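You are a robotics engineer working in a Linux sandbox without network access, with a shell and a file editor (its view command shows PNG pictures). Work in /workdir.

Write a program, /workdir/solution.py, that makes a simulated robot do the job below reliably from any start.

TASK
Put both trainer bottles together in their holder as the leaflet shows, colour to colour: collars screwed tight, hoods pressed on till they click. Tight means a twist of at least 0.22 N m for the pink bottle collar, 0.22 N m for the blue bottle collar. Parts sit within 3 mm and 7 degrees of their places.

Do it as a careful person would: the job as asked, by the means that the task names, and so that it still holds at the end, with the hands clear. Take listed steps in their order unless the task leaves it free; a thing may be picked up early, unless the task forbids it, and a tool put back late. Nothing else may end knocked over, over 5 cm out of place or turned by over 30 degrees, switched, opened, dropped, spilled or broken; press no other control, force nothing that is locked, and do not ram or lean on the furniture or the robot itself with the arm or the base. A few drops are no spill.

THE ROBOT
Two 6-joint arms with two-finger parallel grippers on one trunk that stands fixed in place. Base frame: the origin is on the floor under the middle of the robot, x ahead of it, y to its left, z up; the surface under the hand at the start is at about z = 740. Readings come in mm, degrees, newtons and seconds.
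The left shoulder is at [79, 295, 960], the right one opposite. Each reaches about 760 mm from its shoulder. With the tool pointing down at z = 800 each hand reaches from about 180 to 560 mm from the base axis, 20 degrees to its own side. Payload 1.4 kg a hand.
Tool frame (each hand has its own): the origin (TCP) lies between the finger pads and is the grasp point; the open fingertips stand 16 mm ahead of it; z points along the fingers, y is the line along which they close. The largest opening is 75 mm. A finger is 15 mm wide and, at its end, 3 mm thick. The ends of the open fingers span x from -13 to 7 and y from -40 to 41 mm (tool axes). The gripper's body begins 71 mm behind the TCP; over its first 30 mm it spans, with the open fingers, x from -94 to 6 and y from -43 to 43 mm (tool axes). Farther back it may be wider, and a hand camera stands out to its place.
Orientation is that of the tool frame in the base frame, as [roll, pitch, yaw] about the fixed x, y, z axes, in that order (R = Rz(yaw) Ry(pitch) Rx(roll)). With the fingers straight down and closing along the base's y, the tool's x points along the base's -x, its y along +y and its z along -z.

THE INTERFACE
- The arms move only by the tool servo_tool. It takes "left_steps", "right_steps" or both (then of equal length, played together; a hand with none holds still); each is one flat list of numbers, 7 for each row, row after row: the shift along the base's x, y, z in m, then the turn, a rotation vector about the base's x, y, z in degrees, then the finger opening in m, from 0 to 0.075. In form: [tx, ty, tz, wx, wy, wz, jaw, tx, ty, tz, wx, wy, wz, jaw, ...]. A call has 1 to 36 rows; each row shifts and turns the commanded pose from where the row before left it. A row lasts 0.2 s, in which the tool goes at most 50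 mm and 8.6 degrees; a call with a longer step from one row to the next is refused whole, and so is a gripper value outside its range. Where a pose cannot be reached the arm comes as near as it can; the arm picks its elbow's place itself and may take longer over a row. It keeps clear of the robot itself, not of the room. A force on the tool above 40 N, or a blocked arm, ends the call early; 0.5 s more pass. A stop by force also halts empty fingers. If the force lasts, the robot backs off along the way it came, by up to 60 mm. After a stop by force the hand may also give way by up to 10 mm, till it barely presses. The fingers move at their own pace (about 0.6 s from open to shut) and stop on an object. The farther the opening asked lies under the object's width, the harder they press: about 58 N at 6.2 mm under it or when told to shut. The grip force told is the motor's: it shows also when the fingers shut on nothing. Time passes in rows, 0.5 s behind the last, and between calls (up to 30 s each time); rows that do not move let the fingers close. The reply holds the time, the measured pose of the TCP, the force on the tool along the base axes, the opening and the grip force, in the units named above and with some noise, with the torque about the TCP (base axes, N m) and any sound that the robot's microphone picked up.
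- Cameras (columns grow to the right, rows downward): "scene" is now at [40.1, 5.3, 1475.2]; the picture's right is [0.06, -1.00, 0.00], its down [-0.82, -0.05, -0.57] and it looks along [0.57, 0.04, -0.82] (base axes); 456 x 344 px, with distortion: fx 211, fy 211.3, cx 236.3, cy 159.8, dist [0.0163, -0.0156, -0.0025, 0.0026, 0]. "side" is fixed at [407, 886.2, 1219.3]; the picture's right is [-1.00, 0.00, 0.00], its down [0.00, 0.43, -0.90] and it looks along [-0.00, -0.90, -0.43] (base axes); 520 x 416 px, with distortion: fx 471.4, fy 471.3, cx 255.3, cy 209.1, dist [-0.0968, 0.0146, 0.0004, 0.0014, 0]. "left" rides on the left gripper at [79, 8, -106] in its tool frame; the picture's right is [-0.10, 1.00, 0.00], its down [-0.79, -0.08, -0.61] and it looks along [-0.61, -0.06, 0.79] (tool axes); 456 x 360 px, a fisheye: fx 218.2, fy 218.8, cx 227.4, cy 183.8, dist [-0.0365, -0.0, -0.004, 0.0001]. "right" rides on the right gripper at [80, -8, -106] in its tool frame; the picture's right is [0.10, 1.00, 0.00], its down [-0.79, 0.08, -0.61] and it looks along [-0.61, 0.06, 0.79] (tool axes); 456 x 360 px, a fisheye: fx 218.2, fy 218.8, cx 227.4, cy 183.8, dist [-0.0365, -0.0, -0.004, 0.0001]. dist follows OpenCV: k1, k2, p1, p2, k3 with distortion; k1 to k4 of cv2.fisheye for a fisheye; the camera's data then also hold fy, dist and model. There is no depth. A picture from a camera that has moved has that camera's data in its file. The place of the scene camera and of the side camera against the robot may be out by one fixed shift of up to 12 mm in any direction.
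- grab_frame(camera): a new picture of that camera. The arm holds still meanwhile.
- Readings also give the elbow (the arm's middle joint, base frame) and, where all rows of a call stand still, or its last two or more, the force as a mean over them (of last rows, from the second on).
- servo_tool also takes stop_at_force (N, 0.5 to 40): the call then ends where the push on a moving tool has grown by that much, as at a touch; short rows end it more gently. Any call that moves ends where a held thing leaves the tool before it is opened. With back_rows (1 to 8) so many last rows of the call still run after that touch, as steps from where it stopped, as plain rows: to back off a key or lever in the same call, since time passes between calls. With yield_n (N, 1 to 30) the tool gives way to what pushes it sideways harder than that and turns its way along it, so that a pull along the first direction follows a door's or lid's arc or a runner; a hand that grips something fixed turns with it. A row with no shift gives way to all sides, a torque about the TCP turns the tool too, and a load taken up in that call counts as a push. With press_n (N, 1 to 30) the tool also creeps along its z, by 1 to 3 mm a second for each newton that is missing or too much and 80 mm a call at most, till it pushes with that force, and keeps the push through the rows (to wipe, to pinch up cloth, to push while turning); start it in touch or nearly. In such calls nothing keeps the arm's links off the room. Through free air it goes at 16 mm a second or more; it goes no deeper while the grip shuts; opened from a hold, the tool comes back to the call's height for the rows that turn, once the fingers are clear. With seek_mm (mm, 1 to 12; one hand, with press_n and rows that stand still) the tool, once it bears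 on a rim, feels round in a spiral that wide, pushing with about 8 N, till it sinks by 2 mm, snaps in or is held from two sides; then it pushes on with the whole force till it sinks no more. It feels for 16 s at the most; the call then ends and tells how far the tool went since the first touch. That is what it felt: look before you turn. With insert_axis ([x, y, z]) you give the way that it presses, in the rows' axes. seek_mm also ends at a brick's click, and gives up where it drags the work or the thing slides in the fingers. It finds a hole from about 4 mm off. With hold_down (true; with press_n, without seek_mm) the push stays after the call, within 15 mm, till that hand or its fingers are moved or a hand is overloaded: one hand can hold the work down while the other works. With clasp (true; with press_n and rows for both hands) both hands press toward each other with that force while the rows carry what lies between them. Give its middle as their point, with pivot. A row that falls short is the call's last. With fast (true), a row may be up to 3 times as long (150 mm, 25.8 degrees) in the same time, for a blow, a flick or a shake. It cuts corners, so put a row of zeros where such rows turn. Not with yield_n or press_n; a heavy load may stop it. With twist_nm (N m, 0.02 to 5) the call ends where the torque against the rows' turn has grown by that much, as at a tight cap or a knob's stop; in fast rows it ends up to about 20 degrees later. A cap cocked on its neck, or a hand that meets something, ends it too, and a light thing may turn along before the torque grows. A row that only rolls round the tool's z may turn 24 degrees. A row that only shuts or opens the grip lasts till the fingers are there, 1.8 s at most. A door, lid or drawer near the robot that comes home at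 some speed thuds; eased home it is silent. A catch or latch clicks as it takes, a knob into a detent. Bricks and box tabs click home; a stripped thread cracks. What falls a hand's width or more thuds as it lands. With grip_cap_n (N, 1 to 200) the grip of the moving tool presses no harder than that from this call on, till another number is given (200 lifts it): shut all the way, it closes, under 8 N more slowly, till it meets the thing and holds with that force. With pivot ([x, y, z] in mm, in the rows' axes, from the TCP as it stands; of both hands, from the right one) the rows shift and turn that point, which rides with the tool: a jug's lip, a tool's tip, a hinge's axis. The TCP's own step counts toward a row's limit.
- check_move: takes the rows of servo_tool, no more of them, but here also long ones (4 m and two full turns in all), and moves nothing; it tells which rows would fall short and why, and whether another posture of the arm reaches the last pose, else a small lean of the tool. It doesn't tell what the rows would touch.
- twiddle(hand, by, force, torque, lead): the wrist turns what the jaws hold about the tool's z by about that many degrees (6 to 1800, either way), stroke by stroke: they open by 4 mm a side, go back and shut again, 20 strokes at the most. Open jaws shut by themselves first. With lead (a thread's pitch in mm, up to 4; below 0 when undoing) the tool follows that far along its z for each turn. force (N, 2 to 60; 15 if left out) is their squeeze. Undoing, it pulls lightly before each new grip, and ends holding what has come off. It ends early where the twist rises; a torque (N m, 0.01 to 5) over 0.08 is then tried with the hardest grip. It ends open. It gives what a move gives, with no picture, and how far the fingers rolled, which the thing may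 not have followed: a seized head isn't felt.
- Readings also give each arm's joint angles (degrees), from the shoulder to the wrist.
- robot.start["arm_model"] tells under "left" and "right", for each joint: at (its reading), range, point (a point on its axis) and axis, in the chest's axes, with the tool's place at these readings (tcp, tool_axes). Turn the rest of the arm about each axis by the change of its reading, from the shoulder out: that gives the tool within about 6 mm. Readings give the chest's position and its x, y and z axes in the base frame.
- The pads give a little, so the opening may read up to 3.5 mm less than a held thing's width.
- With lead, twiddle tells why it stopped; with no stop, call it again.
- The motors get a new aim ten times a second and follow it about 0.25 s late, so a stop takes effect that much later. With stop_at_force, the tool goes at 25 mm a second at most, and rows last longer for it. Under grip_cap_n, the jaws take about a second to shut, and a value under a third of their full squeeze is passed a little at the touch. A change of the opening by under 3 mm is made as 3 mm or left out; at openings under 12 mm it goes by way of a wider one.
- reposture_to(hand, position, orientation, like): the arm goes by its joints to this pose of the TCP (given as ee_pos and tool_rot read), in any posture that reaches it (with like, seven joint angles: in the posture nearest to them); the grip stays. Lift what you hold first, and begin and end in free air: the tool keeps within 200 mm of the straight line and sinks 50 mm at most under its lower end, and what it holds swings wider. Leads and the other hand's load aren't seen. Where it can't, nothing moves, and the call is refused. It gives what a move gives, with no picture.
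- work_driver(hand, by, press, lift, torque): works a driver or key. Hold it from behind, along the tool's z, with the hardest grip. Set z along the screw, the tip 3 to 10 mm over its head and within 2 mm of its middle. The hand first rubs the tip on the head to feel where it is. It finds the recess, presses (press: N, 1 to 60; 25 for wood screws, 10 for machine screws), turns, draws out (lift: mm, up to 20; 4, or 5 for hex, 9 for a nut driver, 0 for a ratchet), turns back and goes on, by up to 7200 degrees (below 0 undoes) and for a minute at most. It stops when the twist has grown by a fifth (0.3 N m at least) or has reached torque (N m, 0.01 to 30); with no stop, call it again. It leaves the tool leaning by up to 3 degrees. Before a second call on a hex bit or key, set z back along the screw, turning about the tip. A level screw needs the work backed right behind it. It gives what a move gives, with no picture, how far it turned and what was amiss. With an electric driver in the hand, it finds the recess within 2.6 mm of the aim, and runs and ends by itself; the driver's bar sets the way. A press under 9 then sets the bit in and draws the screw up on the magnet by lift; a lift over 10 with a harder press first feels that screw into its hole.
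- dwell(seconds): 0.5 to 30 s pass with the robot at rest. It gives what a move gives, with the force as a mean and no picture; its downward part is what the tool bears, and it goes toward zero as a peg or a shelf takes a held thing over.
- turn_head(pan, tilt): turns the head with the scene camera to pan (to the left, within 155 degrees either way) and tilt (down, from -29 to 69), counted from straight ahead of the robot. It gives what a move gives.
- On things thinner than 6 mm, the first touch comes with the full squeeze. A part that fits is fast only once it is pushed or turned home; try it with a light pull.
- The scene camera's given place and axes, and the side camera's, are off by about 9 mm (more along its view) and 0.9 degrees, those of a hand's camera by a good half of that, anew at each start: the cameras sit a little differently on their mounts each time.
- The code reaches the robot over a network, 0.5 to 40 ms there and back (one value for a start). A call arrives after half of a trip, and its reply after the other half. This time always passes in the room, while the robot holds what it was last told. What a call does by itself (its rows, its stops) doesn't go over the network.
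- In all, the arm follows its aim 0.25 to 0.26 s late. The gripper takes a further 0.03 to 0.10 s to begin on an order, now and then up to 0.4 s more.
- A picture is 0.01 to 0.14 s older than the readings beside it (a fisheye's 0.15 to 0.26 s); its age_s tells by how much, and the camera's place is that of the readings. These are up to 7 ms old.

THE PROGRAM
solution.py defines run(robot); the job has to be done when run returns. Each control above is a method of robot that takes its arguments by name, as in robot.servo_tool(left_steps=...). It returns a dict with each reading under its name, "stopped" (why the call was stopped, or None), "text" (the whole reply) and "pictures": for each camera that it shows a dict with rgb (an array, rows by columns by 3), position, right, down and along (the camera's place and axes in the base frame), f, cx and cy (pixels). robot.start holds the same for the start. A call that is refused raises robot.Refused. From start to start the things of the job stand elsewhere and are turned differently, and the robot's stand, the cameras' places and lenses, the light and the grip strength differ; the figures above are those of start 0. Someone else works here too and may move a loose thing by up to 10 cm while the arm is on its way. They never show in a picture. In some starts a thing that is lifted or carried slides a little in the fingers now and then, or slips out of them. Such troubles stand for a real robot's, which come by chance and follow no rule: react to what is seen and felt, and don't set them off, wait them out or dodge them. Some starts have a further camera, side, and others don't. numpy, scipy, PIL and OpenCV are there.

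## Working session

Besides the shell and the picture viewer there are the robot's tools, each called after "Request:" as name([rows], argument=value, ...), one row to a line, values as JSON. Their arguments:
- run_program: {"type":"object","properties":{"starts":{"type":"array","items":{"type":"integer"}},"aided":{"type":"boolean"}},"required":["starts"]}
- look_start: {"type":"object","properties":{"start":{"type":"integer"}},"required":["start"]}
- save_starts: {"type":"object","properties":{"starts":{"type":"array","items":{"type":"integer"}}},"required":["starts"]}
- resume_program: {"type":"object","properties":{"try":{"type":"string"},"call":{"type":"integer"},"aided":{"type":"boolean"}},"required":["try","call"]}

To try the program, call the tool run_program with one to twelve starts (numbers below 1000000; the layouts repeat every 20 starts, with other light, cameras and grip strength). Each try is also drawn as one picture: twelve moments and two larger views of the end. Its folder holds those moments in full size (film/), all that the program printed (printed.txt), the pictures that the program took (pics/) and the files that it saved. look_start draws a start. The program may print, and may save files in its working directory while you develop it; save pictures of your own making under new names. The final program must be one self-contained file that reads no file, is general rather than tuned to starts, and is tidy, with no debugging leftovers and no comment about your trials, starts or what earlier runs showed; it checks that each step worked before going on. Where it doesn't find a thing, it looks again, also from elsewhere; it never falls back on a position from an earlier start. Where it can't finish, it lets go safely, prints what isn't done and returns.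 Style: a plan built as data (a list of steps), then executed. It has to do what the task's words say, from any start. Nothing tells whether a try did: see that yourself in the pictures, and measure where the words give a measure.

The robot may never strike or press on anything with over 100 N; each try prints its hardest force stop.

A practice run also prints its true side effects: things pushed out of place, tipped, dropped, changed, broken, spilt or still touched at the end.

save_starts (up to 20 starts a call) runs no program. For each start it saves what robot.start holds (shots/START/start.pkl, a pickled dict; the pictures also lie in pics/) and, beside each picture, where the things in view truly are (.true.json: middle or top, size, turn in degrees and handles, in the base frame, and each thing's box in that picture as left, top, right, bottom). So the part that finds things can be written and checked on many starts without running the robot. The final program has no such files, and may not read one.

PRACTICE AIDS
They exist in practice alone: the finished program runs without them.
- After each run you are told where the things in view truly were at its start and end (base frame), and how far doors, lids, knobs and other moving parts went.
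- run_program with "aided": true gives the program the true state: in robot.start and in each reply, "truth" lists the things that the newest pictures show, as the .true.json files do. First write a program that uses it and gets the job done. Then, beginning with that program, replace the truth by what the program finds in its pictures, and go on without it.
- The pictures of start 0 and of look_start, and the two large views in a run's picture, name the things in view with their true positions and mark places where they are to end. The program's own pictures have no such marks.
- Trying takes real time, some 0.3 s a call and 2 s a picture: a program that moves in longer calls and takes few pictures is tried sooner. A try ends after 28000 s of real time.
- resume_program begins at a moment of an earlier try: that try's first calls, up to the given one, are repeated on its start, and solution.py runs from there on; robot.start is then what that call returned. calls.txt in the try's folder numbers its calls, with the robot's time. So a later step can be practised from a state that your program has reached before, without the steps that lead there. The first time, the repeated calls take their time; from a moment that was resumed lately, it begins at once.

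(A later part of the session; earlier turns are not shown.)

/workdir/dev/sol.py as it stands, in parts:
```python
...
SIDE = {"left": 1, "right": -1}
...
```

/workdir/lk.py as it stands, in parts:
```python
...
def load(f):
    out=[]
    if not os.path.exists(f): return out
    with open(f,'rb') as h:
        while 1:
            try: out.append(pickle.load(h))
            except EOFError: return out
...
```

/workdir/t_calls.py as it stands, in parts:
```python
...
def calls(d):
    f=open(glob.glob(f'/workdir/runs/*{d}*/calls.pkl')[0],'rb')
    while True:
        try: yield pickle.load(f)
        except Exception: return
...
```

```bash
cd /workdir && cat > t_pr.py <<'E'
import sys,re,glob
import numpy as np
for d in sorted(glob.glob(f'runs/{sys.argv[1]}*')):
    try: L=open(d+'/out.txt').read().split('\n')
    except: continue
    for i,l in enumerate(L):
        if l.startswith('===== tighten'): print(d[-2:],l[:44])
        if l.startswith('  probe'):
            v=eval(l[l.index('['):l.rindex(']')+1]); w=l.split()
            r0=v[0][3][0]
            print(f'  {w[1]:5s} {w[2][0]} n{v[0][0]} rel{r0}',' '.join(f"{a*100:.0f}/{b*100:.0f}"+(f"({(r0-r[0]+180)%360-180})" if r[0] is not None and r0 is not None and r[0]!=r0 else '') for n,a,b,r,f,g in v),f'Fz{np.mean([x[4][2] for x in v[1:]]):.0f}',w[-1][0])
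E
python3 t_pr.py 016
```

```text
84 ===== tighten pink collar call 321 t=393.3 c
  std   r n344 rel119 1/-3 -3/-8(-1) 30/27(-1) 25/26 28/26(1) 32/33(2) 29/30(3) 24/33(3) 19/17(4) 22/20(6) 27/23(6) 16/9(7) 4/0(6) 22/17(6) 23/17(7) 33/27(7) Fz5 F
  std   r n367 rel112 9/8 -7/-3 23/25 39/39(1) 61/62(2) Fz4 T
  std   r n379 rel110 10/13 -9/-8(-1) 43/36 48/43(1) 51/48(1) 50/48(1) 56/53(1) Fz5 T
  undo  r n393 rel108 12/7 6/8 -20/-17 -42/-35(-1) -45/-37 -48/-48(-1) -44/-44(-1) -50/-39(-1) -62/-64(-1) -37/-37(-1) -36/-28(-1) -35/-32(-1) -32/-35(-1) -43/-40(-1) -53/-47(-2) -56/-53(-2) Fz3 F
  undo  r n416 rel110 -1/-2 -28/-30 -36/-32(-1) -45/-41 -51/-44 -39/-39 -37/-33 -56/-50 -43/-49 -33/-37(-1) -43/-43(-1) -51/-49(-1) -36/-34(-1) -33/-27(-1) -34/-32(-1) -60/-53(-1) Fz3 F
  redo  r n439 rel111 -3/-2 -10/-12 35/32 42/37 46/47(1) 47/49(2) 51/46(3) 66/63(4) Fz5 T
  redo  r n454 rel108 7/7 11/11 26/25 37/37 44/49 43/38(1) 60/64(1) 48/48(2) 50/47(1) 55/55(2) 62/60(3) 67/66(3) Fz5 T
  heavy r n472 rel104 5/9 13/12(-1) 7/-3(-1) 11/9(-1) 11/19(-1) 27/27 -6/-11(-1) 28/30(-1) 36/45 13/15(-1) 45/36 37/35(-1) 94/65 58/51(-1) 84/79(-1) Fz15 T
  light r n493 rel105 9/12 12/12 44/43 59/55(1) 63/62(1) 57/54 47/44 44/44 46/39 51/48 72/66(1) Fz-0 T
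85 ===== tighten pink collar call 320 t=347.2 c
  std   r n350 rel311 -4/2 -4/-3 16/19(1) 37/32(1) 0/5(3) 34/35(3) 55/56(3) Fz5 T
  std   r n364 rel308 6/2 -8/-0 26/25 8/-2(2) 41/33(2) 50/44(2) 73/66(2) Fz6 T
  heavy r n378 rel306 1/7 17/26 36/28(-1) 51/46 71/64 67/54(-1) 72/64 86/71(-1) Fz19 T
  light r n393 rel306 2/7 6/10 27/21 52/48 83/73(-1) Fz0 T
  undo  r n405 rel307 0/3 2/2 -15/-7 -42/-30 -62/-58(1) -71/-73 -102/-91 Fz1 T
  undo  r n420 rel306 1/1 4/1 -24/-15(-1) -41/-30(-1) -59/-57 -81/-78(-1) -99/-97(-1) Fz3 T
  redo  r n434 rel307 3/-1 -2/-0 26/14 22/21(1) 34/40(2) 62/60(1) 72/69(1) Fz6 T
  redo  r n448 rel306 8/7 8/4 36/28 54/47 67/53(1) 76/73(1) Fz5 T
86 ===== tighten pink collar call 308 t=362.6 c
  std   r n342 rel342 2/7 4/-2 40/36(-1) 27/23(1) 35/31(2) 26/21(3) 8/14(5) 17/10(7) 9/3(8) 7/7(10) 17/12(11) 11/11(13) 14/15(14) 17/14(16) 11/4(17) 17/13(18) Fz6 F
  std   r n364 rel323 -4/0 9/7 33/24(-1) 43/38 52/43(1) 43/40(2) 48/41(3) 44/36(5) 43/43(7) 42/32(8) 41/40(9) 45/40(11) 43/44(12) 46/42(13) 47/40(14) 59/50(16) Fz6 T
  std   r n387 rel307 5/6 9/13 33/36 53/49(-1) Fz5 T
  light r n398 rel307 8/10 8/16 40/37(-1) 64/53 81/75 Fz0 T
  undo  r n409 rel307 8/1 5/11 -10/-3 -34/-26(-1) -50/-39 -42/-37 -56/-49(-1) -51/-42(-1) -65/-54(-2) -65/-58(-2) -79/-66(-2) -82/-74(-2) -87/-76(-3) -73/-66(-3) -64/-60(-4) -61/-54(-5) Fz3 F
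  undo  r n432 rel312 0/-1 6/7(1) -21/-13 -42/-40(1) -56/-53 -50/-46(1) -53/-48 -76/-68 -86/-70 -89/-81(-1) -97/-85(-1) -96/-89(-2) -85/-78(-3) -75/-73(-3) -65/-70(-3) -67/-61(-4) Fz2 F
  redo  r n455 rel316 5/0 6/-1 28/24 48/40(1) 62/52(1) 71/66(2) Fz5 T
  redo  r n468 rel314 7/5 5/6 43/38 66/59 75/75(1) Fz5 T
  heavy r n480 rel313 5/6 6/21 9/15(1) 8/12(3) 4/4(4) -1/1(6) 7/3(7) 6/6(8) 9/0(10) 7/5(11) 10/12(13) 13/1(14) 2/1(15) 10/8(17) 7/1(18) 13/11(20) Fz17 F
  light r n503 rel293 -0/6 9/4 41/35 65/55 85/79 Fz0 T
87 ===== tighten blue collar call 282 t=340.5 c
  std   r n302 rel15 -2/-0 -2/-6 31/31 40/38 65/56 Fz7 T
  std   r n314 rel15 1/-1 1/5 25/24 37/28 58/47 57/59 Fz6 T
  undo  r n326 rel15 2/-8 0/3 -11/-8 -28/-25(-1) -50/-42 -64/-57(-1) -72/-69(-2) -85/-81(-1) -100/-94(-2) Fz2 T
  undo  r n342 rel17 -5/-2 7/1 -13/-11 -39/-31(-1) -18/-13(-3) -44/-38(-3) -60/-50(-4) -71/-68(-3) -87/-84(-3) -59/-50(-7) -25/-22(-10) -55/-47(-11) -66/-62(-11) -74/-66(-11) -25/-23(-16) -37/-31(-16) Fz2 F
  redo  r n365 rel34 3/3 -7/3 11/16(1) 36/27(2) 46/42(2) 63/58(2) 64/64(3) Fz6 T
  redo  r n379 rel32 2/6 -0/5 9/2(1) 29/22(1) 53/46(2) 62/54(1) 82/81(2) Fz6 T
  heavy r n393 rel30 5/8 14/12 34/23(-1) 37/31 56/46 63/55 66/60 63/50 66/56(1) 69/55(1) 71/58(1) 62/57(2) 60/48(2) 74/57(2) 71/57(2) 74/54(2) Fz19 F
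  light r n417 rel27 1/3 5/2 24/23(-1) 48/39(-1) 56/52 75/69(-1) Fz0 T
88 ===== tighten blue collar call 266 t=301.4 c
  std   r n301 rel345 5/5 6/10 28/13 42/32 39/39 52/47 47/43(1) 46/41(1) 54/61(1) Fz5 T
  std   r n317 rel343 10/10 1/-3 8/4 -2/0(2) 10/6(3) 13/14(5) 12/9(6) 7/-1(8) 13/5(9) 10/1(11) 10/7(12) 9/8(14) 19/15(15) 19/20(17) 4/-1(18) 12/8(19) Fz6 F
  std   r n341 rel323 6/-0 9/13 24/21(-1) 48/37 62/52 Fz7 T
  std   r n353 rel324 5/6 1/8(1) 20/20(1) 6/2(4) 11/9(5) 5/2(6) 8/2(8) 27/29(7) 48/40(7) 60/51(8) Fz5 T
  heavy r n370 rel317 4/4 6/8(1) 34/37 57/52 59/52 61/55(1) 58/49(1) 51/44(1) 55/49(1) 57/53(1) 65/61 63/56 71/65 82/77 Fz16 T
  light r n390 rel317 4/5 3/8 19/15 52/43 73/62(1) 72/65 66/59 66/59 53/50 60/53 62/57 65/61 80/68(1) Fz0 T
  undo  r n410 rel317 6/7 9/11 -16/-9 -32/-24 -33/-27(1) -34/-28(1) -26/-20 -33/-25 -10/-4(-4) -7/-2(-5) -8/-1(-6) -6/-5(-8) -14/-7(-9) -9/-2(-10) -12/-3(-11) -10/-8(-13) Fz2 F
  undo  r n434 rel330 -4/-7 3/5 -6/5(-1) -9/-12(-2) -14/-5(-3) -5/5(-5) -14/-5(-6) -9/-4(-8) -9/-3(-9) -13/-5(-10) -10/-3(-12) -10/-6(-12) -15/-8(-15) -13/-0(-16) -9/-3(-17) -7/1(-18) Fz3 F
  redo  r n459 rel348 -2/0 -8/-9 9/3 7/3(2) 8/4(3) 4/4(5) 7/-0(6) 9/3(7) 12/12(9) 12/9(10) 8/4(11) 12/12(13) 16/14(14) 11/9(16) 5/5(17) 6/3(18) Fz5 F
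  redo  r n482 rel330 10/8 -0/6 13/9 5/8(2) 16/14(3) 3/7(5) 7/7(6) 8/7(8) 6/8(9) 6/0(10) 4/2(12) 19/14(13) 37/31(13) 68/64(14) Fz5 T
  redo  r n504 rel317 -0/4 -4/-0(1) 24/28 43/35 61/51(1) 48/44(1) 32/27(1) 46/35(1) 57/53(1) 63/58 78/68 Fz5 T
89 ===== tighten blue collar call 323 t=378.1 c
  std   r n357 rel248 2/2 -5/-5 30/22 36/27 42/38 39/34 32/26 43/42 42/38 49/43(1) 43/42(2) 39/37(3) 32/31(4) 28/25(6) 35/37(7) 35/31(8) Fz5 F
  std   r n380 rel241 -8/9 -0/2 25/24(1) 52/54(1) Fz4 T
  std   r n393 rel240 5/11 2/2 25/20 47/51 65/58 Fz4 T
  light r n405 rel240 3/9 7/14 31/23 49/42 69/64 86/76 Fz0 T
  undo  r n419 rel240 4/4 -0/8 -15/-8 -44/-34 -56/-49 -70/-62 -72/-70(-1) -87/-75(-1) -92/-85(-1) -100/-93(-2) Fz2 T
  undo  r n436 rel242 7/-1 15/12 -31/-27 -46/-34 -48/-40 -55/-51 -64/-63 -70/-58(-1) -77/-67(-1) -86/-79(-1) -85/-82(-1) -92/-88(-2) -83/-74(-3) -66/-58(-3) -62/-52(-4) -51/-37(-4) Fz3 F
  redo  r n459 rel246 -8/-3 0/-4 18/13 35/27(1) 50/46 60/56(1) 57/51(1) 63/57(1) 62/52(2) 59/50(3) 61/56(4) 64/57(5) 61/57(6) 69/63(6) Fz5 T
  redo  r n482 rel240 8/7 6/17 22/24(1) 54/48(1) 60/54 43/41 48/43 51/40 40/37(1) 41/38 47/45 58/54(1) 63/55(1) 68/68(2) Fz5 T
  heavy r n505 rel238 4/10 7/8 8/5(1) 27/19 39/47(1) 28/36(1) 38/42(1) 41/36(1) 42/35(1) 24/22 23/26(1) 28/34 16/24(1) 35/36(1) 50/47(1) 44/40(1) Fz17 F
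  light r n533 rel237 7/9 8/15 33/27 55/49(-1) 80/74 Fz-0 T
90 ===== tighten pink collar call 299 t=354.2 c
  std   r n330 rel156 -4/-1 -8/-5 25/19 42/40(1) 43/41(1) 54/48(2) 58/45(3) 65/59(2) Fz6 T
  std   r n344 rel153 -0/8 9/6 22/16 31/28(-1) 26/24(-1) 36/34 42/36 45/38(1) 60/52(2) Fz5 T
  undo  r n360 rel152 3/3 -4/-8 -18/-14 -39/-28 -56/-47(1) -50/-41 -42/-34 -40/-26 -35/-28 -26/-19 -29/-22(-1) -53/-43(-1) -63/-51(-2) -65/-55(-2) -68/-61(-3) -67/-60(-4) Fz3 F
  undo  r n384 rel155 11/6 -3/-8(-1) -22/-14 -43/-33 -64/-56(-1) -78/-67(-1) -81/-74(-2) -89/-77(-2) -84/-74(-3) -79/-72(-4) -83/-72(-4) -83/-78(-5) -81/-73(-6) -76/-72(-7) -89/-81(-8) -82/-74(-9) Fz2 F
  redo  r n408 rel163 5/-3 -3/-7 17/13 31/25(-1) 54/42 48/46(1) 52/48(3) 43/39(4) 35/31(6) 49/46(7) 41/38(8) 48/46(9) 54/50(9) 41/36(10) 48/43(10) 37/37(10) Fz5 F
  redo  r n431 rel152 3/6 -3/-4 17/17(-1) 37/30(-1) 43/40 54/48(1) 52/47(1) 59/50(2) 67/67(2) Fz5 T
  redo  r n448 rel149 2/3 3/1 20/18 47/38 54/50 63/54 75/64(1) Fz5 T
  heavy r n463 rel148 -2/2 12/12 29/18 40/41 52/32(-1) 55/51 55/53 62/54 66/64 69/61 76/71 Fz16 T
  light r n482 rel149 6/3 7/13 23/17(1) 55/46(1) 81/74(1) Fz1 T
91 ===== tighten pink collar call 309 t=360.3 c
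  std   l n329 rel21 0/-1 5/8 16/13(-1) 39/36 50/49 Fz5 T
  std   l n341 rel22 -2/9 -0/6(1) 22/18 44/31(1) 47/40(1) 63/59(1) Fz4 T
  heavy l n354 rel22 4/6 9/15 16/12(1) 9/7(1) 21/19(1) 45/37(1) 41/44(1) 28/25(1) 47/40(1) 49/37(1) 41/44(1) 44/40(1) 42/33(1) 50/43(1) 64/47(2) 68/70(1) Fz16 T
  light l n377 rel21 7/6 6/7 28/27 37/28 55/41 70/59 70/60 64/56 60/52 54/44 52/45 22/18(1) 31/23 39/36 52/44 49/44 Fz0 F
  undo  l n402 rel21 3/7 12/13 -5/-1 -26/-20 -41/-36 -49/-36(-1) -61/-55(-1) -66/-60(-2) -72/-69(-2) -74/-68(-2) -64/-60(-3) -60/-57(-3) -65/-66(-4) -67/-68(-4) -56/-48(-5) -50/-41(-5) Fz3 F
  undo  l n425 rel26 -8/-14 -1/1 -18/-10 -34/-23 -34/-33 -38/-30(-1) -46/-35(-2) -52/-45(-2) -60/-52(-2) -68/-59(-2) -65/-60(-3) -70/-61(-4) -70/-65(-4) -75/-71(-5) -77/-67(-5) -82/-70(-6) Fz3 F
  redo  l n448 rel32 3/-1 -3/-3 13/3 30/21 41/39 55/51(1) 63/58(2) 72/65(1) Fz4 T
  redo  l n463 rel30 1/3 2/3 25/23 36/28 52/40 57/44(1) 69/62(2) Fz5 T
92 ===== tighten pink collar call 297 t=351.5 c
  std   r n329 rel243 4/0 -7/-1 30/29(1) 39/30 60/58 Fz6 T
  std   r n340 rel243 10/6 26/28(1) 35/29 63/59 Fz5 T
  light r n351 rel242 5/7 19/14 42/38(-1) 71/61(-1) 93/85 Fz1 T
  undo  r n363 rel243 5/3 15/9(1) -9/-6(1) -30/-26 -53/-44 -63/-54 -67/-60(-1) -59/-55(-1) -65/-60(-3) -69/-66(-4) -69/-65(-5) -68/-59(-5) -79/-75(-6) -72/-66(-8) -69/-62(-9) -64/-62(-10) Fz3 F
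  undo  r n386 rel254 2/-2 2/-6(1) -20/-19 -46/-37 -55/-51 -81/-72(-1) -75/-69(-2) -73/-67(-4) -78/-70(-4) -72/-64(-5) -72/-66(-7) -88/-72(-8) -71/-67(-9) -60/-54(-11) -51/-45(-12) -32/-33(-14) Fz2 F
  redo  r n409 rel269 -17/-13 24/22 25/20 47/41 64/58 55/55 58/52 62/59(1) 59/52(1) 55/48(1) 58/48(1) 61/55(1) 57/50(1) 56/45(2) 64/57(2) 74/68(2) Fz6 T
  redo  r n434 rel267 8/1 4/4 31/31 52/42(1) 73/65(1) Fz4 T
  heavy r n445 rel267 7/12 21/24(1) 45/38(1) 53/47(1) 61/53(2) 62/55(3) 60/56(3) 61/55(3) 58/50(3) 59/53(4) 54/53(4) 54/55(4) 41/34(4) 44/46(4) 45/34(4) 39/30(4) Fz16 F
  light r n472 rel263 8/12 15/10 45/33(-1) 69/60 97/87 Fz0 T
93 ===== tighten blue collar call 319 t=381.0 c
  std   r n354 rel285 6/4 5/2 20/13 40/31 43/41(1) 53/52(2) Fz4 T
  std   r n369 rel283 4/2 -1/11(-1) 36/29 50/46(-1) 52/48 72/60(1) Fz4 T
  undo  r n382 rel282 1/1 3/-1 -17/-11 -30/-25 -50/-44 -64/-60(-1) -78/-72(-1) -85/-80(-1) -94/-88(-2) -105/-95(-3) Fz1 T
  undo  r n401 rel285 -1/1 1/-2 -15/-14 -34/-33 -63/-54 -63/-54 -73/-66(-1) -78/-73(-2) -88/-82(-2) -92/-82(-2) -94/-80(-3) -90/-81(-5) -82/-77(-6) -86/-78(-7) -88/-78(-9) -97/-88(-10) Fz3 F
  redo  r n424 rel295 -5/-6 -7/-5 20/15(1) 34/27 42/39(1) 44/44(2) 42/39(2) 45/43(4) 43/37(5) 41/33(5) 53/46(6) 39/36(8) 44/37(9) 40/34(10) 38/32(12) 44/37(13) Fz6 F
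  redo  r n449 rel282 3/7 -4/3 24/22 44/36 55/50 55/51(1) 56/49(3) 61/52(4) 57/58(4) 62/54(6) 64/60(7) 57/49(8) 55/55(10) 54/53(11) 64/55(11) 61/60(13) Fz5 F
  redo  r n472 rel269 -4/3 -5/-1 27/21 45/39 65/53(1) 53/46(2) 47/43(2) 45/44(3) 54/50(4) 50/44(5) 51/46(4) 52/46(5) 41/45(5) 45/43(6) 48/40(7) 43/34(6) Fz6 F
  redo  r n495 rel262 -9/-1 1/3 16/19(-1) 36/30(-1) 53/41(-1) 63/47 62/52 60/55(1) 62/58(2) 79/65(2) Fz5 T
  redo  r n512 rel260 5/6 2/9 23/18 43/43(1) 55/48 61/56(1) 65/60(1) 69/63(1) Fz6 T
  heavy r n527 rel259 -2/3 11/15 7/17 27/26(1) 25/23(1) 36/36 42/36(1) 51/48 56/46 67/57(1) 80/67 Fz17 T
  light r n547 rel259 2/-1 4/3 32/19(1) 46/40(1) 51/47 64/58 70/62(1) 71/67(1) Fz-0 T
94 ===== tighten blue collar call 299 t=354.1 c
  std   r n331 rel276 4/1 -5/-2 21/16(-1) 34/38 37/28(1) 40/35(3) 28/27(4) 32/32(5) 32/33(7) 34/26(8) 38/31(9) 53/52(10) Fz5 T
  std   r n349 rel266 7/7 1/9 36/38 34/32(1) 41/46(1) 54/47(2) 57/49(3) Fz5 T
  heavy r n363 rel262 5/5 19/20 26/26(-1) 49/52 47/39(-1) 57/53 66/74 Fz17 T
  light r n383 rel263 8/7 4/10 32/27 55/54(1) 68/55 74/66 Fz1 T
  undo  r n397 rel263 10/8 5/9 -15/-7 -38/-22(1) -41/-31(1) -33/-28 -44/-41(1) -62/-57 -72/-67 -78/-75 -79/-70(-1) -72/-66(-2) -75/-70(-3) -72/-59(-3) -78/-62(-3) -71/-63(-4) Fz2 F
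  undo  r n419 rel267 3/2 -1/-2 -20/-11 -43/-37 -56/-50 -67/-63 -71/-70(-1) -77/-71(-1) -82/-74(-1) -87/-77(-2) -92/-87(-2) -98/-91(-3) Fz2 T
  redo  r n438 rel270 4/2 -6/2 24/17(-1) 42/33 53/52 62/61 Fz4 T
  redo  r n453 rel270 3/9 7/5 30/22(1) 40/38 51/48(1) 56/52(2) 48/45(3) 55/61(4) 59/57(4) 63/56(4) 60/61(5) 54/52(6) 57/51(7) 46/44(9) 47/43(10) 36/36(12) Fz5 F
  redo  r n478 rel259 7/3 -2/3 23/11(1) 50/44(1) 60/58(1) 73/68(1) Fz4 T
95 ===== tighten blue collar call 285 t=325.0 c
  std   r n317 rel196 -3/1 -0/4(-1) 23/17 38/34(-1) 53/48 67/53 Fz5 T
  std   r n329 rel196 -1/1 -0/4 20/18 37/38 51/46 59/53(1) Fz5 T
  light r n341 rel196 0/5 1/5 15/14 38/32(1) 58/52 72/64(1) 83/72(1) Fz0 T
  undo  r n355 rel196 3/-0 8/9 -13/-12 -36/-29(1) -46/-42 -76/-68(1) -70/-58 -74/-64(-1) -78/-70(-1) -81/-73(-2) -85/-83(-3) -89/-79(-4) -83/-82(-4) -95/-84(-4) -96/-85(-5) -90/-82(-6) Fz3 F
  undo  r n379 rel203 5/-2 -1/-2 -18/-11 -35/-30(1) -50/-48 -63/-56 -72/-69 -84/-76(-1) -90/-84(-2) -96/-89(-3) -87/-89(-4) -91/-85(-5) -97/-92(-6) Fz3 T
  redo  r n399 rel210 -4/-0 -7/0 11/5 36/31(1) 40/38(1) 44/37(2) 47/45(3) 34/34(5) 41/37(6) 43/39(7) 48/43(9) 56/47(9) 47/40(10) 43/36(12) 49/41(13) 46/44(15) Fz6 F
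  redo  r n422 rel195 -2/-1 -3/-1 25/15(-1) 44/37 59/48 62/56(1) 67/62 Fz5 T
  redo  r n436 rel195 -1/3 -5/-5 26/19 43/39(1) 54/47 60/52(1) 59/57(1) 66/61(1) Fz5 T
  heavy r n451 rel194 -9/-1 7/13 17/21 33/28 26/29 29/27 39/41 50/47 47/37 65/59(1) 71/58 72/64(1) 89/73 Fz17 T
  light r n476 rel194 4/5 4/7 25/16 45/41 56/46 42/35(1) 42/34(1) 53/46 69/57 80/72 Fz1 T
```

```bash
cd /workdir && cat > t_pq.py <<'E'
import sys; sys.path.insert(0,'/workdir'); a=sys.argv[1:]; sys.argv=['x']
from lk import *
C=load(f'runs/{a[0]}/calls.pkl'); col=a[3]
f=lambda v,n=1:' '.join(f'{x:{n+4}.{n}f}' for x in v)
for n,name,kw,e in C:
    if int(a[1])<=n<=int(a[2]):
        T=e.get('truth') or []; s=''; b=[t for t in T if col+' trainer' in t['name']]
        if b:
            b=b[0]; s=f"bo {b['centre'][0]:.0f},{b['centre'][1]:.0f},{b['centre'][2]:.0f} y{b['yaw']:.0f} t{b['tilt']}"
            for key,tag in ((col+' bottle collar','co'),('wide teat','te'),(col+' handle','ri')):
                t=[t for t in T if key in t['name'] and np.hypot(t['centre'][0]-b['centre'][0],t['centre'][1]-b['centre'][1])<20]
                if t: t=t[0]; s+=f" {tag} {t['centre'][0]-b['centre'][0]:.0f},{t['centre'][1]-b['centre'][1]:.0f},{t['centre'][2]:.0f} r{(t['yaw']-b['yaw'])%360:.0f} t{t['tilt']}"
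        if name=='grab_frame': continue
        print(n,*[f"{h[0]} F{f(e[h+'_contact_force'],0)} T{f(e[h+'_wrist_torque'],2)} w{e[h+'_gripper_width']:.0f}|" for h in SIDE],s)
E
python3 t_pq.py 016_start88 296 340 blue; python3 t_pq.py 016_start86 468 508 pink
```

```text
296 l F  -1   -0    2 T  0.02   0.03   0.01 w52| r F   1    0    1 T  0.00   0.00   0.01 w68| bo 388,-11,804 y40 t0 co -1,0,858 r345 t0 te -1,-1,881 r59 t0 ri -1,0,813 r36 t0
298 l F  -1   -0    1 T  0.04   0.04   0.00 w52| r F  -0   -0    1 T -0.01   0.01   0.01 w68| bo 388,-11,804 y40 t0 co -1,0,858 r345 t0 te -1,-1,881 r59 t0 ri -1,0,813 r36 t0
300 l F  -0    0    0 T -0.14   0.09  -0.05 w52| r F  -1   -1    1 T  0.10  -0.05   0.05 w51| bo 388,-11,804 y40 t0 co -1,0,858 r345 t0 te -1,-1,881 r59 t0 ri -1,0,813 r36 t0
302 l F   1   -0    2 T  0.11   0.10  -0.09 w50| r F  -2   -2    5 T -0.09   0.00   0.08 w51| bo 388,-12,804 y40 t0 co -1,0,857 r345 t0 te -1,0,881 r60 t0 ri -1,1,812 r36 t0
303 l F  -1    1   -0 T -0.08   0.07  -0.14 w52| r F   1   -0    5 T  0.03   0.02   0.27 w51| bo 387,-12,804 y40 t1 co 0,1,858 r345 t1 te 0,1,881 r60 t1 ri 0,1,813 r36 t1
304 l F   2   -0   -0 T -0.12   0.08  -0.30 w52| r F   1   -1    6 T  0.05  -0.01   0.41 w51| bo 387,-12,804 y39 t1 co -1,1,858 r345 t1 te -2,1,881 r61 t1 ri -1,1,813 r36 t1
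305 l F   2    1   -0 T -0.07   0.12  -0.38 w52| r F   1   -2    6 T  0.07  -0.08   0.38 w51| bo 387,-12,804 y39 t1 co -1,1,858 r345 t1 te -2,1,882 r60 t1 ri -1,1,813 r36 t1
306 l F   2    0    0 T -0.05   0.14  -0.45 w52| r F   2   -1    4 T  0.12  -0.08   0.50 w51| bo 386,-11,804 y39 t1 co -1,1,858 r345 t1 te -1,1,882 r60 t1 ri 0,0,813 r36 t1
307 l F   1   -0    1 T -0.06   0.14  -0.42 w52| r F   2   -1    5 T  0.09  -0.11   0.46 w51| bo 386,-12,804 y39 t1 co -1,1,858 r344 t1 te -1,2,882 r60 t1 ri 0,1,813 r36 t1
308 l F   2   -0   -2 T -0.12   0.17  -0.39 w52| r F   2   -0    6 T  0.08  -0.08   0.45 w51| bo 386,-12,805 y39 t2 co -1,1,858 r344 t2 te -1,2,882 r59 t2 ri 0,1,813 r36 t2
309 l F   2    0   -0 T -0.07   0.14  -0.59 w52| r F   1   -1    5 T  0.11  -0.24   0.53 w51| bo 386,-12,805 y39 t2 co -1,1,858 r344 t2 te -2,2,882 r59 t2 ri 0,1,813 r36 t2
311 l F  -0   -0    1 T  0.12  -0.13  -0.18 w52| r F   2    2    2 T -0.07   0.12   0.11 w50| bo 386,-12,805 y39 t2 co -1,1,858 r344 t2 te -2,1,882 r59 t2 ri 0,0,813 r36 t2
312 l F   1   -0   -0 T -0.03   0.01  -0.01 w52| r F   2    2    0 T  0.01   0.00  -0.03 w69| bo 387,-12,804 y39 t1 co -1,0,858 r344 t1 te -1,0,882 r60 t1 ri -1,0,813 r36 t1
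313 l F   0    0    0 T -0.01  -0.03  -0.01 w52| r F  -2   -0    1 T  0.01   0.01  -0.01 w69| bo 387,-12,804 y39 t1 co -1,0,858 r344 t1 te -1,0,882 r60 t1 ri -1,0,813 r37 t1
315 l F   1    0    0 T  0.02  -0.02  -0.01 w52| r F  -2    0    0 T  0.00  -0.03  -0.03 w69| bo 387,-12,804 y40 t1 co -1,0,858 r343 t1 te -1,0,882 r59 t1 ri -1,0,813 r36 t1
316 l F  -0   -1   -0 T -0.11   0.06  -0.10 w52| r F   0   -1    3 T  0.02   0.03   0.10 w51| bo 387,-12,804 y40 t1 co -1,0,858 r343 t1 te -1,0,881 r59 t1 ri 0,0,813 r36 t1
318 l F  -1    1    2 T  0.05   0.02   0.01 w50| r F   1   -0    5 T  0.11   0.06   0.00 w51| bo 387,-13,804 y40 t1 co -1,1,857 r343 t1 te -1,1,881 r60 t1 ri 0,1,812 r36 t1
319 l F   0    0    1 T -0.03   0.14  -0.04 w50| r F   0   -0    4 T  0.08  -0.05   0.08 w51| bo 387,-13,804 y40 t0 co 0,1,857 r343 t1 te -1,1,881 r61 t1 ri 0,1,812 r36 t1
320 l F  -2    0   -0 T -0.03   0.02  -0.03 w50| r F   1    2    4 T  0.22   0.02  -0.03 w51| bo 387,-13,804 y40 t0 co 0,1,857 r341 t0 te -1,1,880 r61 t1 ri 0,1,812 r36 t1
321 l F   0   -0    1 T -0.01   0.12  -0.06 w50| r F   1   -0    6 T  0.09  -0.02   0.09 w51| bo 387,-13,804 y40 t0 co 0,1,857 r340 t0 te -1,1,880 r61 t0 ri 0,1,812 r36 t0
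322 l F   0    0    1 T  0.08   0.19  -0.14 w50| r F  -0   -1    8 T -0.04  -0.03   0.13 w51| bo 387,-13,804 y40 t0 co 0,1,857 r338 t0 te -1,1,881 r61 t0 ri 0,1,812 r36 t1
323 l F  -0   -1    1 T  0.02   0.07  -0.09 w50| r F   3    1    2 T  0.10  -0.05   0.10 w51| bo 387,-13,804 y40 t0 co 0,1,857 r337 t0 te -1,1,880 r61 t0 ri 0,1,812 r36 t0
324 l F  -1    0   -0 T  0.08   0.08  -0.01 w50| r F   2   -0    6 T  0.03  -0.01   0.06 w51| bo 387,-13,804 y40 t0 co 0,1,857 r335 t0 te -1,1,880 r61 t0 ri 0,1,812 r36 t0
325 l F   0    1    2 T -0.04   0.08  -0.05 w50| r F   2    0    6 T  0.11   0.03   0.12 w51| bo 387,-12,804 y40 t0 co 0,0,857 r334 t0 te -1,0,880 r61 t0 ri 0,0,812 r36 t0
326 l F   0    0    2 T  0.15  -0.05  -0.01 w50| r F   2    2    4 T  0.03   0.12   0.09 w51| bo 387,-12,803 y40 t0 co 0,0,857 r332 t0 te -1,0,880 r61 t0 ri 0,0,812 r36 t0
327 l F  -0    0    2 T  0.04   0.09  -0.07 w50| r F   2    1    8 T  0.07   0.05   0.09 w51| bo 387,-13,803 y40 t0 co -1,1,857 r331 t0 te -1,1,880 r61 t0 ri 0,1,812 r36 t0
328 l F  -1    0    1 T -0.01   0.12  -0.09 w50| r F   0    1    7 T  0.09  -0.12   0.09 w51| bo 387,-13,803 y40 t0 co 0,1,857 r329 t0 te -1,1,880 r61 t0 ri 0,1,812 r36 t0
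329 l F  -0    1    2 T  0.08   0.15  -0.15 w50| r F   2    0    7 T  0.04  -0.05   0.18 w51| bo 386,-13,803 y40 t0 co 0,1,857 r328 t0 te 0,1,880 r61 t0 ri 1,1,812 r36 t0
330 l F  -0   -0    2 T  0.12   0.14  -0.20 w50| r F   1    1    6 T -0.03  -0.05   0.19 w51| bo 386,-13,803 y40 t0 co 0,0,857 r326 t0 te 0,1,880 r61 t0 ri 1,1,812 r36 t0
331 l F  -2   -1    1 T  0.00   0.08  -0.01 w50| r F   1    1    4 T  0.12   0.07   0.03 w51| bo 387,-13,803 y40 t0 co -1,0,857 r325 t0 te -1,1,880 r61 t0 ri 0,1,811 r37 t0
332 l F   0   -0    2 T  0.16   0.07  -0.08 w50| r F   1   -0    7 T -0.07   0.01   0.11 w51| bo 387,-13,803 y40 t0 co -1,1,857 r324 t0 te -1,1,880 r61 t0 ri 0,1,811 r37 t0
334 l F   1    1    0 T  0.00   0.11  -0.04 w50| r F   0   -1    2 T -0.02  -0.04   0.04 w51| bo 387,-13,803 y40 t0 co -1,0,857 r324 t0 te -1,1,880 r61 t0 ri 0,1,812 r37 t0
335 l F   0    0   -1 T  0.01   0.00  -0.02 w50| r F  -1   -0   -0 T  0.03  -0.05   0.02 w68| bo 387,-13,803 y40 t0 co -1,0,857 r324 t0 te -1,1,880 r61 t0 ri 0,1,811 r37 t0
336 l F  -1   -0   -0 T  0.01  -0.01   0.02 w50| r F  -3   -1    1 T -0.01   0.02  -0.01 w68| bo 387,-13,803 y40 t0 co 0,0,857 r324 t0 te -1,1,880 r61 t0 ri 0,1,811 r37 t0
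338 l F  -1    1    1 T -0.03  -0.03   0.02 w50| r F  -2    0    0 T -0.01   0.02  -0.05 w68| bo 387,-13,803 y40 t0 co 0,0,857 r324 t0 te -1,1,880 r61 t0 ri 0,1,811 r37 t0
339 l F  -1   -0   -0 T  0.03   0.07  -0.01 w50| r F   1   -0   -0 T -0.04   0.03   0.00 w68| bo 387,-13,803 y40 t0 co 0,0,857 r324 t0 te -1,1,880 r61 t0 ri 0,1,811 r37 t0
340 l F   0    0    2 T  0.12  -0.09   0.00 w50| r F   2   -0    3 T -0.17   0.20   0.05 w50| bo 388,-13,804 y41 t0 co -1,1,857 r323 t0 te -1,1,880 r60 t0 ri 0,1,812 r36 t0
469 l F   1   -0    0 T -0.03   0.08  -0.05 w52| r F   1    0    5 T  0.08   0.02   0.04 w50| bo 496,55,804 y-36 t0 co 0,0,857 r314 t0 te 0,0,880 r341 t0 ri 0,0,812 r313 t0
470 l F   0    1   -0 T  0.04   0.18  -0.37 w52| r F   1   -2    3 T  0.00  -0.07   0.42 w50| bo 496,54,804 y-37 t1 co -1,0,856 r314 t1 te -1,1,880 r341 t1 ri 0,1,812 r313 t1
471 l F   1    2   -1 T  0.00   0.13  -0.58 w52| r F   1   -1    5 T -0.01   0.02   0.65 w50| bo 495,54,804 y-37 t1 co 0,0,857 r314 t1 te -1,1,880 r341 t1 ri 1,1,812 r313 t1
472 l F   1    2    2 T -0.01   0.22  -0.74 w52| r F   2   -0    6 T -0.01  -0.07   0.74 w50| bo 495,54,804 y-37 t1 co -1,1,857 r313 t1 te -2,1,880 r340 t1 ri 0,1,812 r313 t1
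474 l F  -1    1    1 T  0.05   0.06  -0.49 w52| r F  -4   -3    2 T -0.11   0.06   0.52 w50| bo 495,55,804 y-37 t1 co -1,0,857 r313 t1 te -2,0,881 r340 t1 ri 0,0,812 r313 t1
475 l F  -0    1   -0 T  0.00   0.00  -0.02 w52| r F   2    0   -0 T  0.05   0.04   0.08 w68| bo 496,55,804 y-37 t0 co 0,0,858 r314 t0 te 0,0,881 r341 t0 ri 0,0,813 r313 t0
476 l F   1   -0   -0 T  0.01   0.00   0.00 w52| r F  -4   -1    0 T -0.03  -0.03  -0.01 w68| bo 496,55,804 y-36 t0 co 0,0,858 r313 t0 te 0,0,881 r340 t0 ri 0,0,813 r312 t0
478 l F  -0   -0    0 T  0.04   0.04   0.01 w52| r F  -4   -0   -0 T -0.01   0.00   0.01 w68| bo 496,55,804 y-36 t0 co 0,0,858 r313 t0 te 0,0,881 r340 t0 ri 0,0,813 r312 t0
479 l F  -1    1    1 T  0.05   0.03  -0.07 w52| r F  -0    0    1 T -0.05   0.01   0.05 w50| bo 496,55,804 y-36 t0 co 0,0,857 r313 t0 te 0,0,881 r340 t0 ri 1,0,812 r312 t0
481 l F   4    0   -0 T  0.20   0.06  -0.15 w49| r F   0    2   12 T  0.04  -0.02   0.06 w50| bo 496,54,803 y-36 t0 co 0,0,855 r313 t0 te 0,0,879 r340 t0 ri 0,1,811 r312 t0
482 l F   3    0    1 T  0.21   0.05  -0.11 w49| r F  -1    0   19 T  0.05   0.13   0.10 w50| bo 496,54,803 y-36 t0 co 0,0,855 r312 t0 te 0,0,879 r339 t0 ri 0,1,811 r312 t0
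483 l F   2    1    1 T -0.05   0.06  -0.10 w49| r F  -1   -0   18 T  0.19   0.06   0.09 w50| bo 496,54,803 y-36 t0 co 0,0,855 r310 t0 te 0,0,879 r339 t0 ri 0,1,811 r312 t0
484 l F   1    1   -1 T -0.28   0.03  -0.03 w49| r F   0    0   17 T  0.44   0.11   0.04 w50| bo 496,54,803 y-36 t0 co 0,0,855 r309 t0 te -1,0,879 r338 t0 ri 0,1,810 r312 t0
485 l F   1   -1    0 T -0.30  -0.04   0.01 w49| r F   1   -1   16 T  0.40  -0.04  -0.02 w50| bo 496,54,803 y-36 t0 co 0,0,855 r307 t0 te 0,0,879 r338 t0 ri 0,1,810 r312 t0
486 l F  -0    1    0 T -0.15  -0.04  -0.04 w49| r F   1    0   17 T  0.34   0.11   0.06 w50| bo 496,54,803 y-36 t0 co 0,0,855 r306 t0 te -1,0,879 r337 t0 ri 0,1,810 r312 t0
487 l F  -1    0    0 T -0.27   0.01  -0.07 w49| r F   1    0   19 T  0.39   0.13   0.05 w50| bo 496,54,803 y-36 t0 co 0,0,855 r305 t0 te -1,0,879 r337 t0 ri 0,1,810 r312 t0
488 l F  -0   -0   -1 T -0.23  -0.11  -0.01 w49| r F   2    1   16 T  0.46   0.08   0.07 w50| bo 496,54,803 y-36 t0 co 0,0,855 r303 t0 te -1,-1,879 r336 t0 ri 0,1,810 r312 t0
489 l F  -0   -2    0 T -0.23  -0.03  -0.05 w49| r F   1    1   17 T  0.50  -0.01   0.06 w50| bo 496,54,803 y-36 t0 co 0,0,855 r302 t0 te -1,-1,879 r336 t0 ri 0,1,810 r312 t0
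490 l F   1    1    1 T  0.09   0.01  -0.10 w49| r F  -0    2   18 T  0.22   0.12   0.11 w50| bo 496,54,803 y-36 t0 co 0,0,855 r300 t0 te -1,-1,879 r336 t0 ri 0,1,810 r312 t0
491 l F   0   -1    0 T -0.16  -0.08  -0.01 w49| r F   2    1   18 T  0.49   0.06   0.11 w50| bo 496,54,803 y-36 t0 co 0,0,855 r299 t0 te -1,0,879 r335 t0 ri 0,1,810 r312 t0
492 l F  -1   -1    0 T -0.17  -0.05  -0.02 w49| r F   2    1   16 T  0.42   0.08   0.01 w50| bo 496,54,803 y-36 t0 co 0,0,855 r298 t0 te -1,0,878 r335 t0 ri 0,1,810 r312 t0
493 l F   0    1   -0 T -0.09   0.03  -0.08 w49| r F   1    1   17 T  0.37   0.05   0.10 w50| bo 496,54,803 y-36 t0 co 0,0,855 r296 t0 te -1,0,878 r334 t0 ri 0,1,810 r312 t0
494 l F  -1   -0    0 T -0.15  -0.09  -0.03 w49| r F   0    1   16 T  0.42   0.07   0.07 w50| bo 496,54,803 y-36 t0 co 0,0,855 r295 t0 te -1,0,878 r334 t0 ri -1,1,810 r312 t0
495 l F   0    1    1 T  0.08  -0.03  -0.11 w49| r F   1    1   18 T  0.26   0.08   0.13 w50| bo 496,54,803 y-36 t0 co 0,0,855 r293 t0 te -1,0,878 r334 t0 ri -1,1,810 r312 t0
497 l F   0    0   -1 T -0.06   0.01  -0.07 w50| r F  -4   -2    2 T  0.04   0.03   0.06 w50| bo 496,54,803 y-36 t0 co 0,0,855 r293 t0 te 0,0,879 r334 t0 ri 0,1,811 r312 t0
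498 l F   0   -1   -0 T -0.05  -0.02   0.01 w52| r F  -3   -2    0 T  0.05  -0.03   0.01 w68| bo 497,54,805 y-36 t0 co 0,1,858 r293 t0 te -1,0,881 r334 t0 ri -1,1,813 r313 t0
499 l F  -1   -0    0 T -0.08   0.01   0.05 w52| r F   1    0    0 T -0.03   0.01  -0.04 w68| bo 497,54,805 y-36 t0 co 0,1,858 r293 t0 te -1,0,881 r334 t0 ri -1,1,813 r313 t0
501 l F   0   -0    0 T -0.04   0.01   0.01 w52| r F  -3   -1    1 T -0.02  -0.01  -0.04 w68| bo 497,54,804 y-36 t0 co 0,1,858 r293 t0 te -1,0,881 r334 t0 ri -1,1,813 r313 t0
502 l F   0    1    1 T  0.07   0.04  -0.05 w52| r F  -3   -1   -0 T -0.05  -0.05   0.02 w51| bo 497,55,804 y-36 t0 co 0,0,857 r293 t0 te 0,0,880 r334 t0 ri 0,0,812 r313 t0
504 l F   0    0    0 T  0.02   0.05  -0.04 w52| r F  -1    0    0 T -0.01  -0.05   0.10 w51| bo 497,55,804 y-36 t0 co 0,0,857 r293 t0 te 0,0,881 r334 t0 ri 0,0,812 r313 t0
505 l F  -1    0    1 T  0.09   0.06  -0.37 w52| r F   4    0    1 T -0.09   0.01   0.39 w51| bo 497,55,804 y-36 t0 co -1,0,857 r293 t0 te -1,0,880 r333 t0 ri -1,0,812 r312 t0
506 l F   1    1    1 T  0.10   0.11  -0.54 w52| r F   5   -0    0 T -0.07  -0.07   0.62 w51| bo 496,55,804 y-37 t1 co -1,0,857 r293 t1 te -1,0,881 r334 t1 ri 0,0,812 r313 t1
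507 l F   0    2    0 T  0.03   0.13  -0.78 w52| r F   3   -1    0 T -0.10  -0.05   0.83 w51| bo 495,55,804 y-37 t1 co -1,0,857 r293 t1 te -2,0,881 r334 t1 ri 0,1,812 r312 t1
```

```bash
cd /workdir && sed -n 1,130p src/c_shapes.py; cat lk.py
```

```text
# ---------------------------------------------------------------- the parts and their outlines

HIDDEN, WHITE, PAINTED, BORDER = -1, 0, 1, 2
MODEL_ERROR = np.r_[np.radians([1., 1., 1.]), .2, .2, .2]
HUE = dict(pink=[.7, -.7, 0], blue=[-.7, 0, .7], green=[-.55, .8, -.25], yellow=[.55, .25, -.8])


class Shape:
    """A turned part: its section as corners (r, z, paint of the next side), and its handles if it has any."""
    CELLS = 4
    HANDLE_RADIUS = 4.9
    step = .9

    def __init__(self, section, handle=None):
        self.corners = np.array([c[:2] for c in section], float)
        self.paint = np.array([c[2] if len(c) > 2 else PAINTED for c in section])
        self.sides = np.roll(self.corners, -1, 0) - self.corners
        self.normals = unit(self.sides[:, ::-1] * [1, -1])
        self.handle = None if handle is None else np.array(handle, float)
        extent = self.corners if handle is None else np.r_[self.corners, self.handle + [5, -5]]
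        self.low, self.top, self.width = extent[:, 1].min(), extent[:, 1].max(), extent[:, 0].max()
        self.radius = self.corners[:, 0].max()
        self.middle = UP * (self.low + self.top) / 2
        self.bound = np.hypot(self.width, (self.top - self.low) / 2) + 1
        painted = self.corners[(self.paint == PAINTED) | (np.roll(self.paint, 1) == PAINTED)]
        self.mark = UP * np.average(painted[:, 1], weights=painted[:, 0])
        self.grid = np.zeros((int((self.top - self.low + 4) * self.CELLS), int((self.width + 2) * self.CELLS)), np.uint8)
        cv2.fillPoly(self.grid, [self.cell(self.corners)], 2 if (self.paint == WHITE).any() else 1)
        if handle is not None:
            line = cv2.polylines(np.ones_like(self.grid), [self.cell(self.handle)], False, 0)
            self.to_handle = cv2.distanceTransform(line, cv2.DIST_L2, 5) / self.CELLS

    def cell(self, rz_points):
        return np.round((rz_points - [0, self.low - 2]) * self.CELLS).astype(np.int32)

    def solid(self, X):
        """0 outside the part, 1 inside a painted part, 2 inside a white one."""
        row = np.clip(((X[..., 2] - self.low + 2) * self.CELLS + .5).astype(int), 0, len(self.grid) - 1)

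        def column(r):
            return np.minimum((r * self.CELLS + .5).astype(int), self.grid.shape[1] - 1)

        inside = self.grid[row, column(np.hypot(X[..., 0], X[..., 1]))]
        if self.handle is None:
            return inside
        return inside | (np.hypot(self.to_handle[row, column(abs(X[..., 0]))], X[..., 1]) < self.HANDLE_RADIUS)

    def outline(self, eye, step):
        """Edge points as seen from the eye, the normals away from their paint, and their kinds."""
        points, normals, kinds = [], [], []
        away, facing = np.hypot(eye[0], eye[1]) + 1e-9, np.arctan2(eye[1], eye[0])

        def round_axis(r, z, angle):
            return np.c_[r * np.cos(angle + facing), r * np.sin(angle + facing), z + 0 * angle]

        def spread(start, side, spacing):
            count = max(1, int(norm(side) / spacing + .5))
            return start + side * ((np.arange(count) + .5) / count)[:, None]

        def add(X, N, kind):
            points.append(X)
            normals.append(N)
            kinds.extend([kind] * len(X))

        for i, (r, z) in enumerate(self.corners):
            n0, n1, paint0, paint1 = self.normals[i - 1], self.normals[i], self.paint[i - 1], self.paint[i]
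            if r > 1 and HIDDEN not in (paint0, paint1):
                angle = np.linspace(0, 2 * np.pi, int(2 * np.pi * r / step) + 3, endpoint=False)
                front0, front1 = (n[0] * (away * np.cos(angle) - r) + n[1] * (eye[2] - z) for n in (n0, n1))
                if paint0 != paint1:
                    keep, kind = (front0 > 0) & (front1 > 0), BORDER
                    out = self.sides[i] if paint0 else -self.sides[i - 1]
                else:
                    keep, kind, out = (front0 * front1 < 0) & (n0[0] * n1[1] > n0[1] * n1[0]), paint0, n0 + n1
                X = round_axis(r, z, angle[keep])
                N = np.cross(np.cross(UP, X), X - eye)
                add(X, N * np.sign((N * round_axis(*out, angle[keep])).sum(1, keepdims=True)), kind)
            if abs(n1[0]) > .05 and paint1 != HIDDEN and max(r, r + self.sides[i, 0]) > 1:
                c = (r - n1[1] * (eye[2] - z) / n1[0]) / away
                for angle in (np.arccos(c), -np.arccos(c)) if abs(c) < 1 else ():
                    along = spread(self.corners[i], self.sides[i], step)
                    angles = np.full(len(along), angle)
                    add(round_axis(*along.T, angles), round_axis(*n1, angles), paint1)
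        for a, b in zip(self.handle, self.handle[1:]) if self.handle is not None else ():
            along = spread(a, b - a, 1.5 * step)
            for flip in (1, -1):
                X = np.c_[flip * along[:, 0], 0 * along[:, 0], along[:, 1]]
                N = unit(np.cross([flip * (b - a)[0], 0, (b - a)[1]], X - eye))
                add(np.r_[X + N * self.HANDLE_RADIUS, X - N * self.HANDLE_RADIUS], np.r_[N, -N], PAINTED)
        return np.concatenate(points), unit(np.concatenate(normals)), np.array(kinds)


SHAPES = dict(
    well=Shape([(28.1, 8), (32.6, 6.6), (32, 27.6), (28.2, 27.6)]),
    bottle=Shape([(0, 0, WHITE), (25, 0, WHITE), (26.5, 2, WHITE), (26.8, 66.4), (26.8, 78.6, WHITE),
                  (25.8, 88.2, WHITE), (20.2, 94, WHITE), (20.2, 112, WHITE), (17.5, 112, WHITE),
                  (17.5, 90, HIDDEN), (0, 90, HIDDEN)]),
    ring=Shape([(20.5, 0), (26.1, -.3), (26.1, 6.1), (20.3, 6.1)],
               handle=[(29, 2), (41.5, 1), (46, -3), (52, -16), (50, -37), (41, -54)]),
    straw=Shape([(0, 0, HIDDEN), (3.7, 0, HIDDEN), (3.7, 44, HIDDEN), (3.7, 46), (3.7, 80.6), (16.3, 80.6),
                 (16.3, 85.6), (20.2, 85.6), (20.2, 87.7), (7.3, 87.7), (7.3, 98), (0, 98, HIDDEN)]),
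    teat=Shape([(0, 0), (20, 0), (20, 2.7), (16.5, 2.7), (16.5, 10), (14.5, 17), (9.8, 22), (5.6, 28),
                (5.6, 39), (0, 39)]),
    collar=Shape([(21.3, 0), (25.5, 0), (25.9, 18.7), (23.2, 18.7), (23.3, 24.8), (16.3, 24.8), (16.3, 20),
                  (21.3, 20)]),
    hood=Shape([(0, 0), (25.8, 0), (25.3, 18), (23.8, 28), (21.8, 35), (16, 40.5), (8, 43), (0, 44)]),
)
SOFT = dict(teat=11.2)
DISC = Shape([(0, -3), (20, -3), (20, .5), (0, .5)])


class Squeezed:
    """A soft shape, narrowed to a share of its width along a direction."""

    def __init__(self, shape, direction, share):
        self.shape, self.squeeze = shape, np.eye(3) - (1 - share) * np.outer(direction, direction)
        self.relax = np.linalg.inv(self.squeeze)

    def __getattr__(self, name):
        return getattr(self.shape, name)

    def solid(self, X):
        return self.shape.solid(X @ self.relax)

    def outline(self, eye, step):
        X, N, kind = self.shape.outline(eye @ self.relax, step)
        return X @ self.squeeze, unit(N @ self.relax), kind


class Gripper:
import sys,pickle; sys.path.insert(0,'/workdir/dev')
from tools import *
import re
src=open('/workdir/dev/hooks.py').read()
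exec(src[:src.index('class Dev')])
def load(f):
    out=[]
    if not os.path.exists(f): return out
    with open(f,'rb') as h:
        while 1:
            try: out.append(pickle.load(h))
            except EOFError: return out
class Run:
    def __init__(s,d):
        s.d=d; s.calls={c[0]:c for c in load(d+'/calls.pkl')}; s.looks={l[0]:l for l in load(d+'/looks.pkl')}
        n=int(re.search(r'start(\d+)',d).group(1))
        s.start=pickle.load(open(d+'/start.pkl','rb')) if os.path.exists(d+'/start.pkl') else pickle.load(open(f'/workdir/shots/{n}/start.pkl','rb'))
    def at(s,n,after=True):
        _,hand,b,a,sup=s.looks[n]; w=World(s.start); thaw(w,b)
        if after: thaw(w,a)
        arm=w.arms[hand]; return w,Shot(arm,cv2.imdecode(s.calls[n][3]['png'],1),arm.q,arm.jaw)
if __name__=='__main__':
    ims=[];runs={}
    for a in sys.argv[1:]:
        d,n=a.split(':'); r=runs.get(d) or runs.setdefault(d,Run('/workdir/runs/'+d)); raw=n.endswith('r'); n=int(n.rstrip('r')); w,s=r.at(n)
        im=np.ascontiguousarray(cv2.resize(s.rgb[:,:,::-1],None,fx=2,fy=2,interpolation=cv2.INTER_CUBIC)[::-1,::-1] if raw else overlay(w,s,2)); cv2.putText(im,a,(5,20),0,.7,(0,0,255),2); ims.append(im)
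    grid(ims,2)
```

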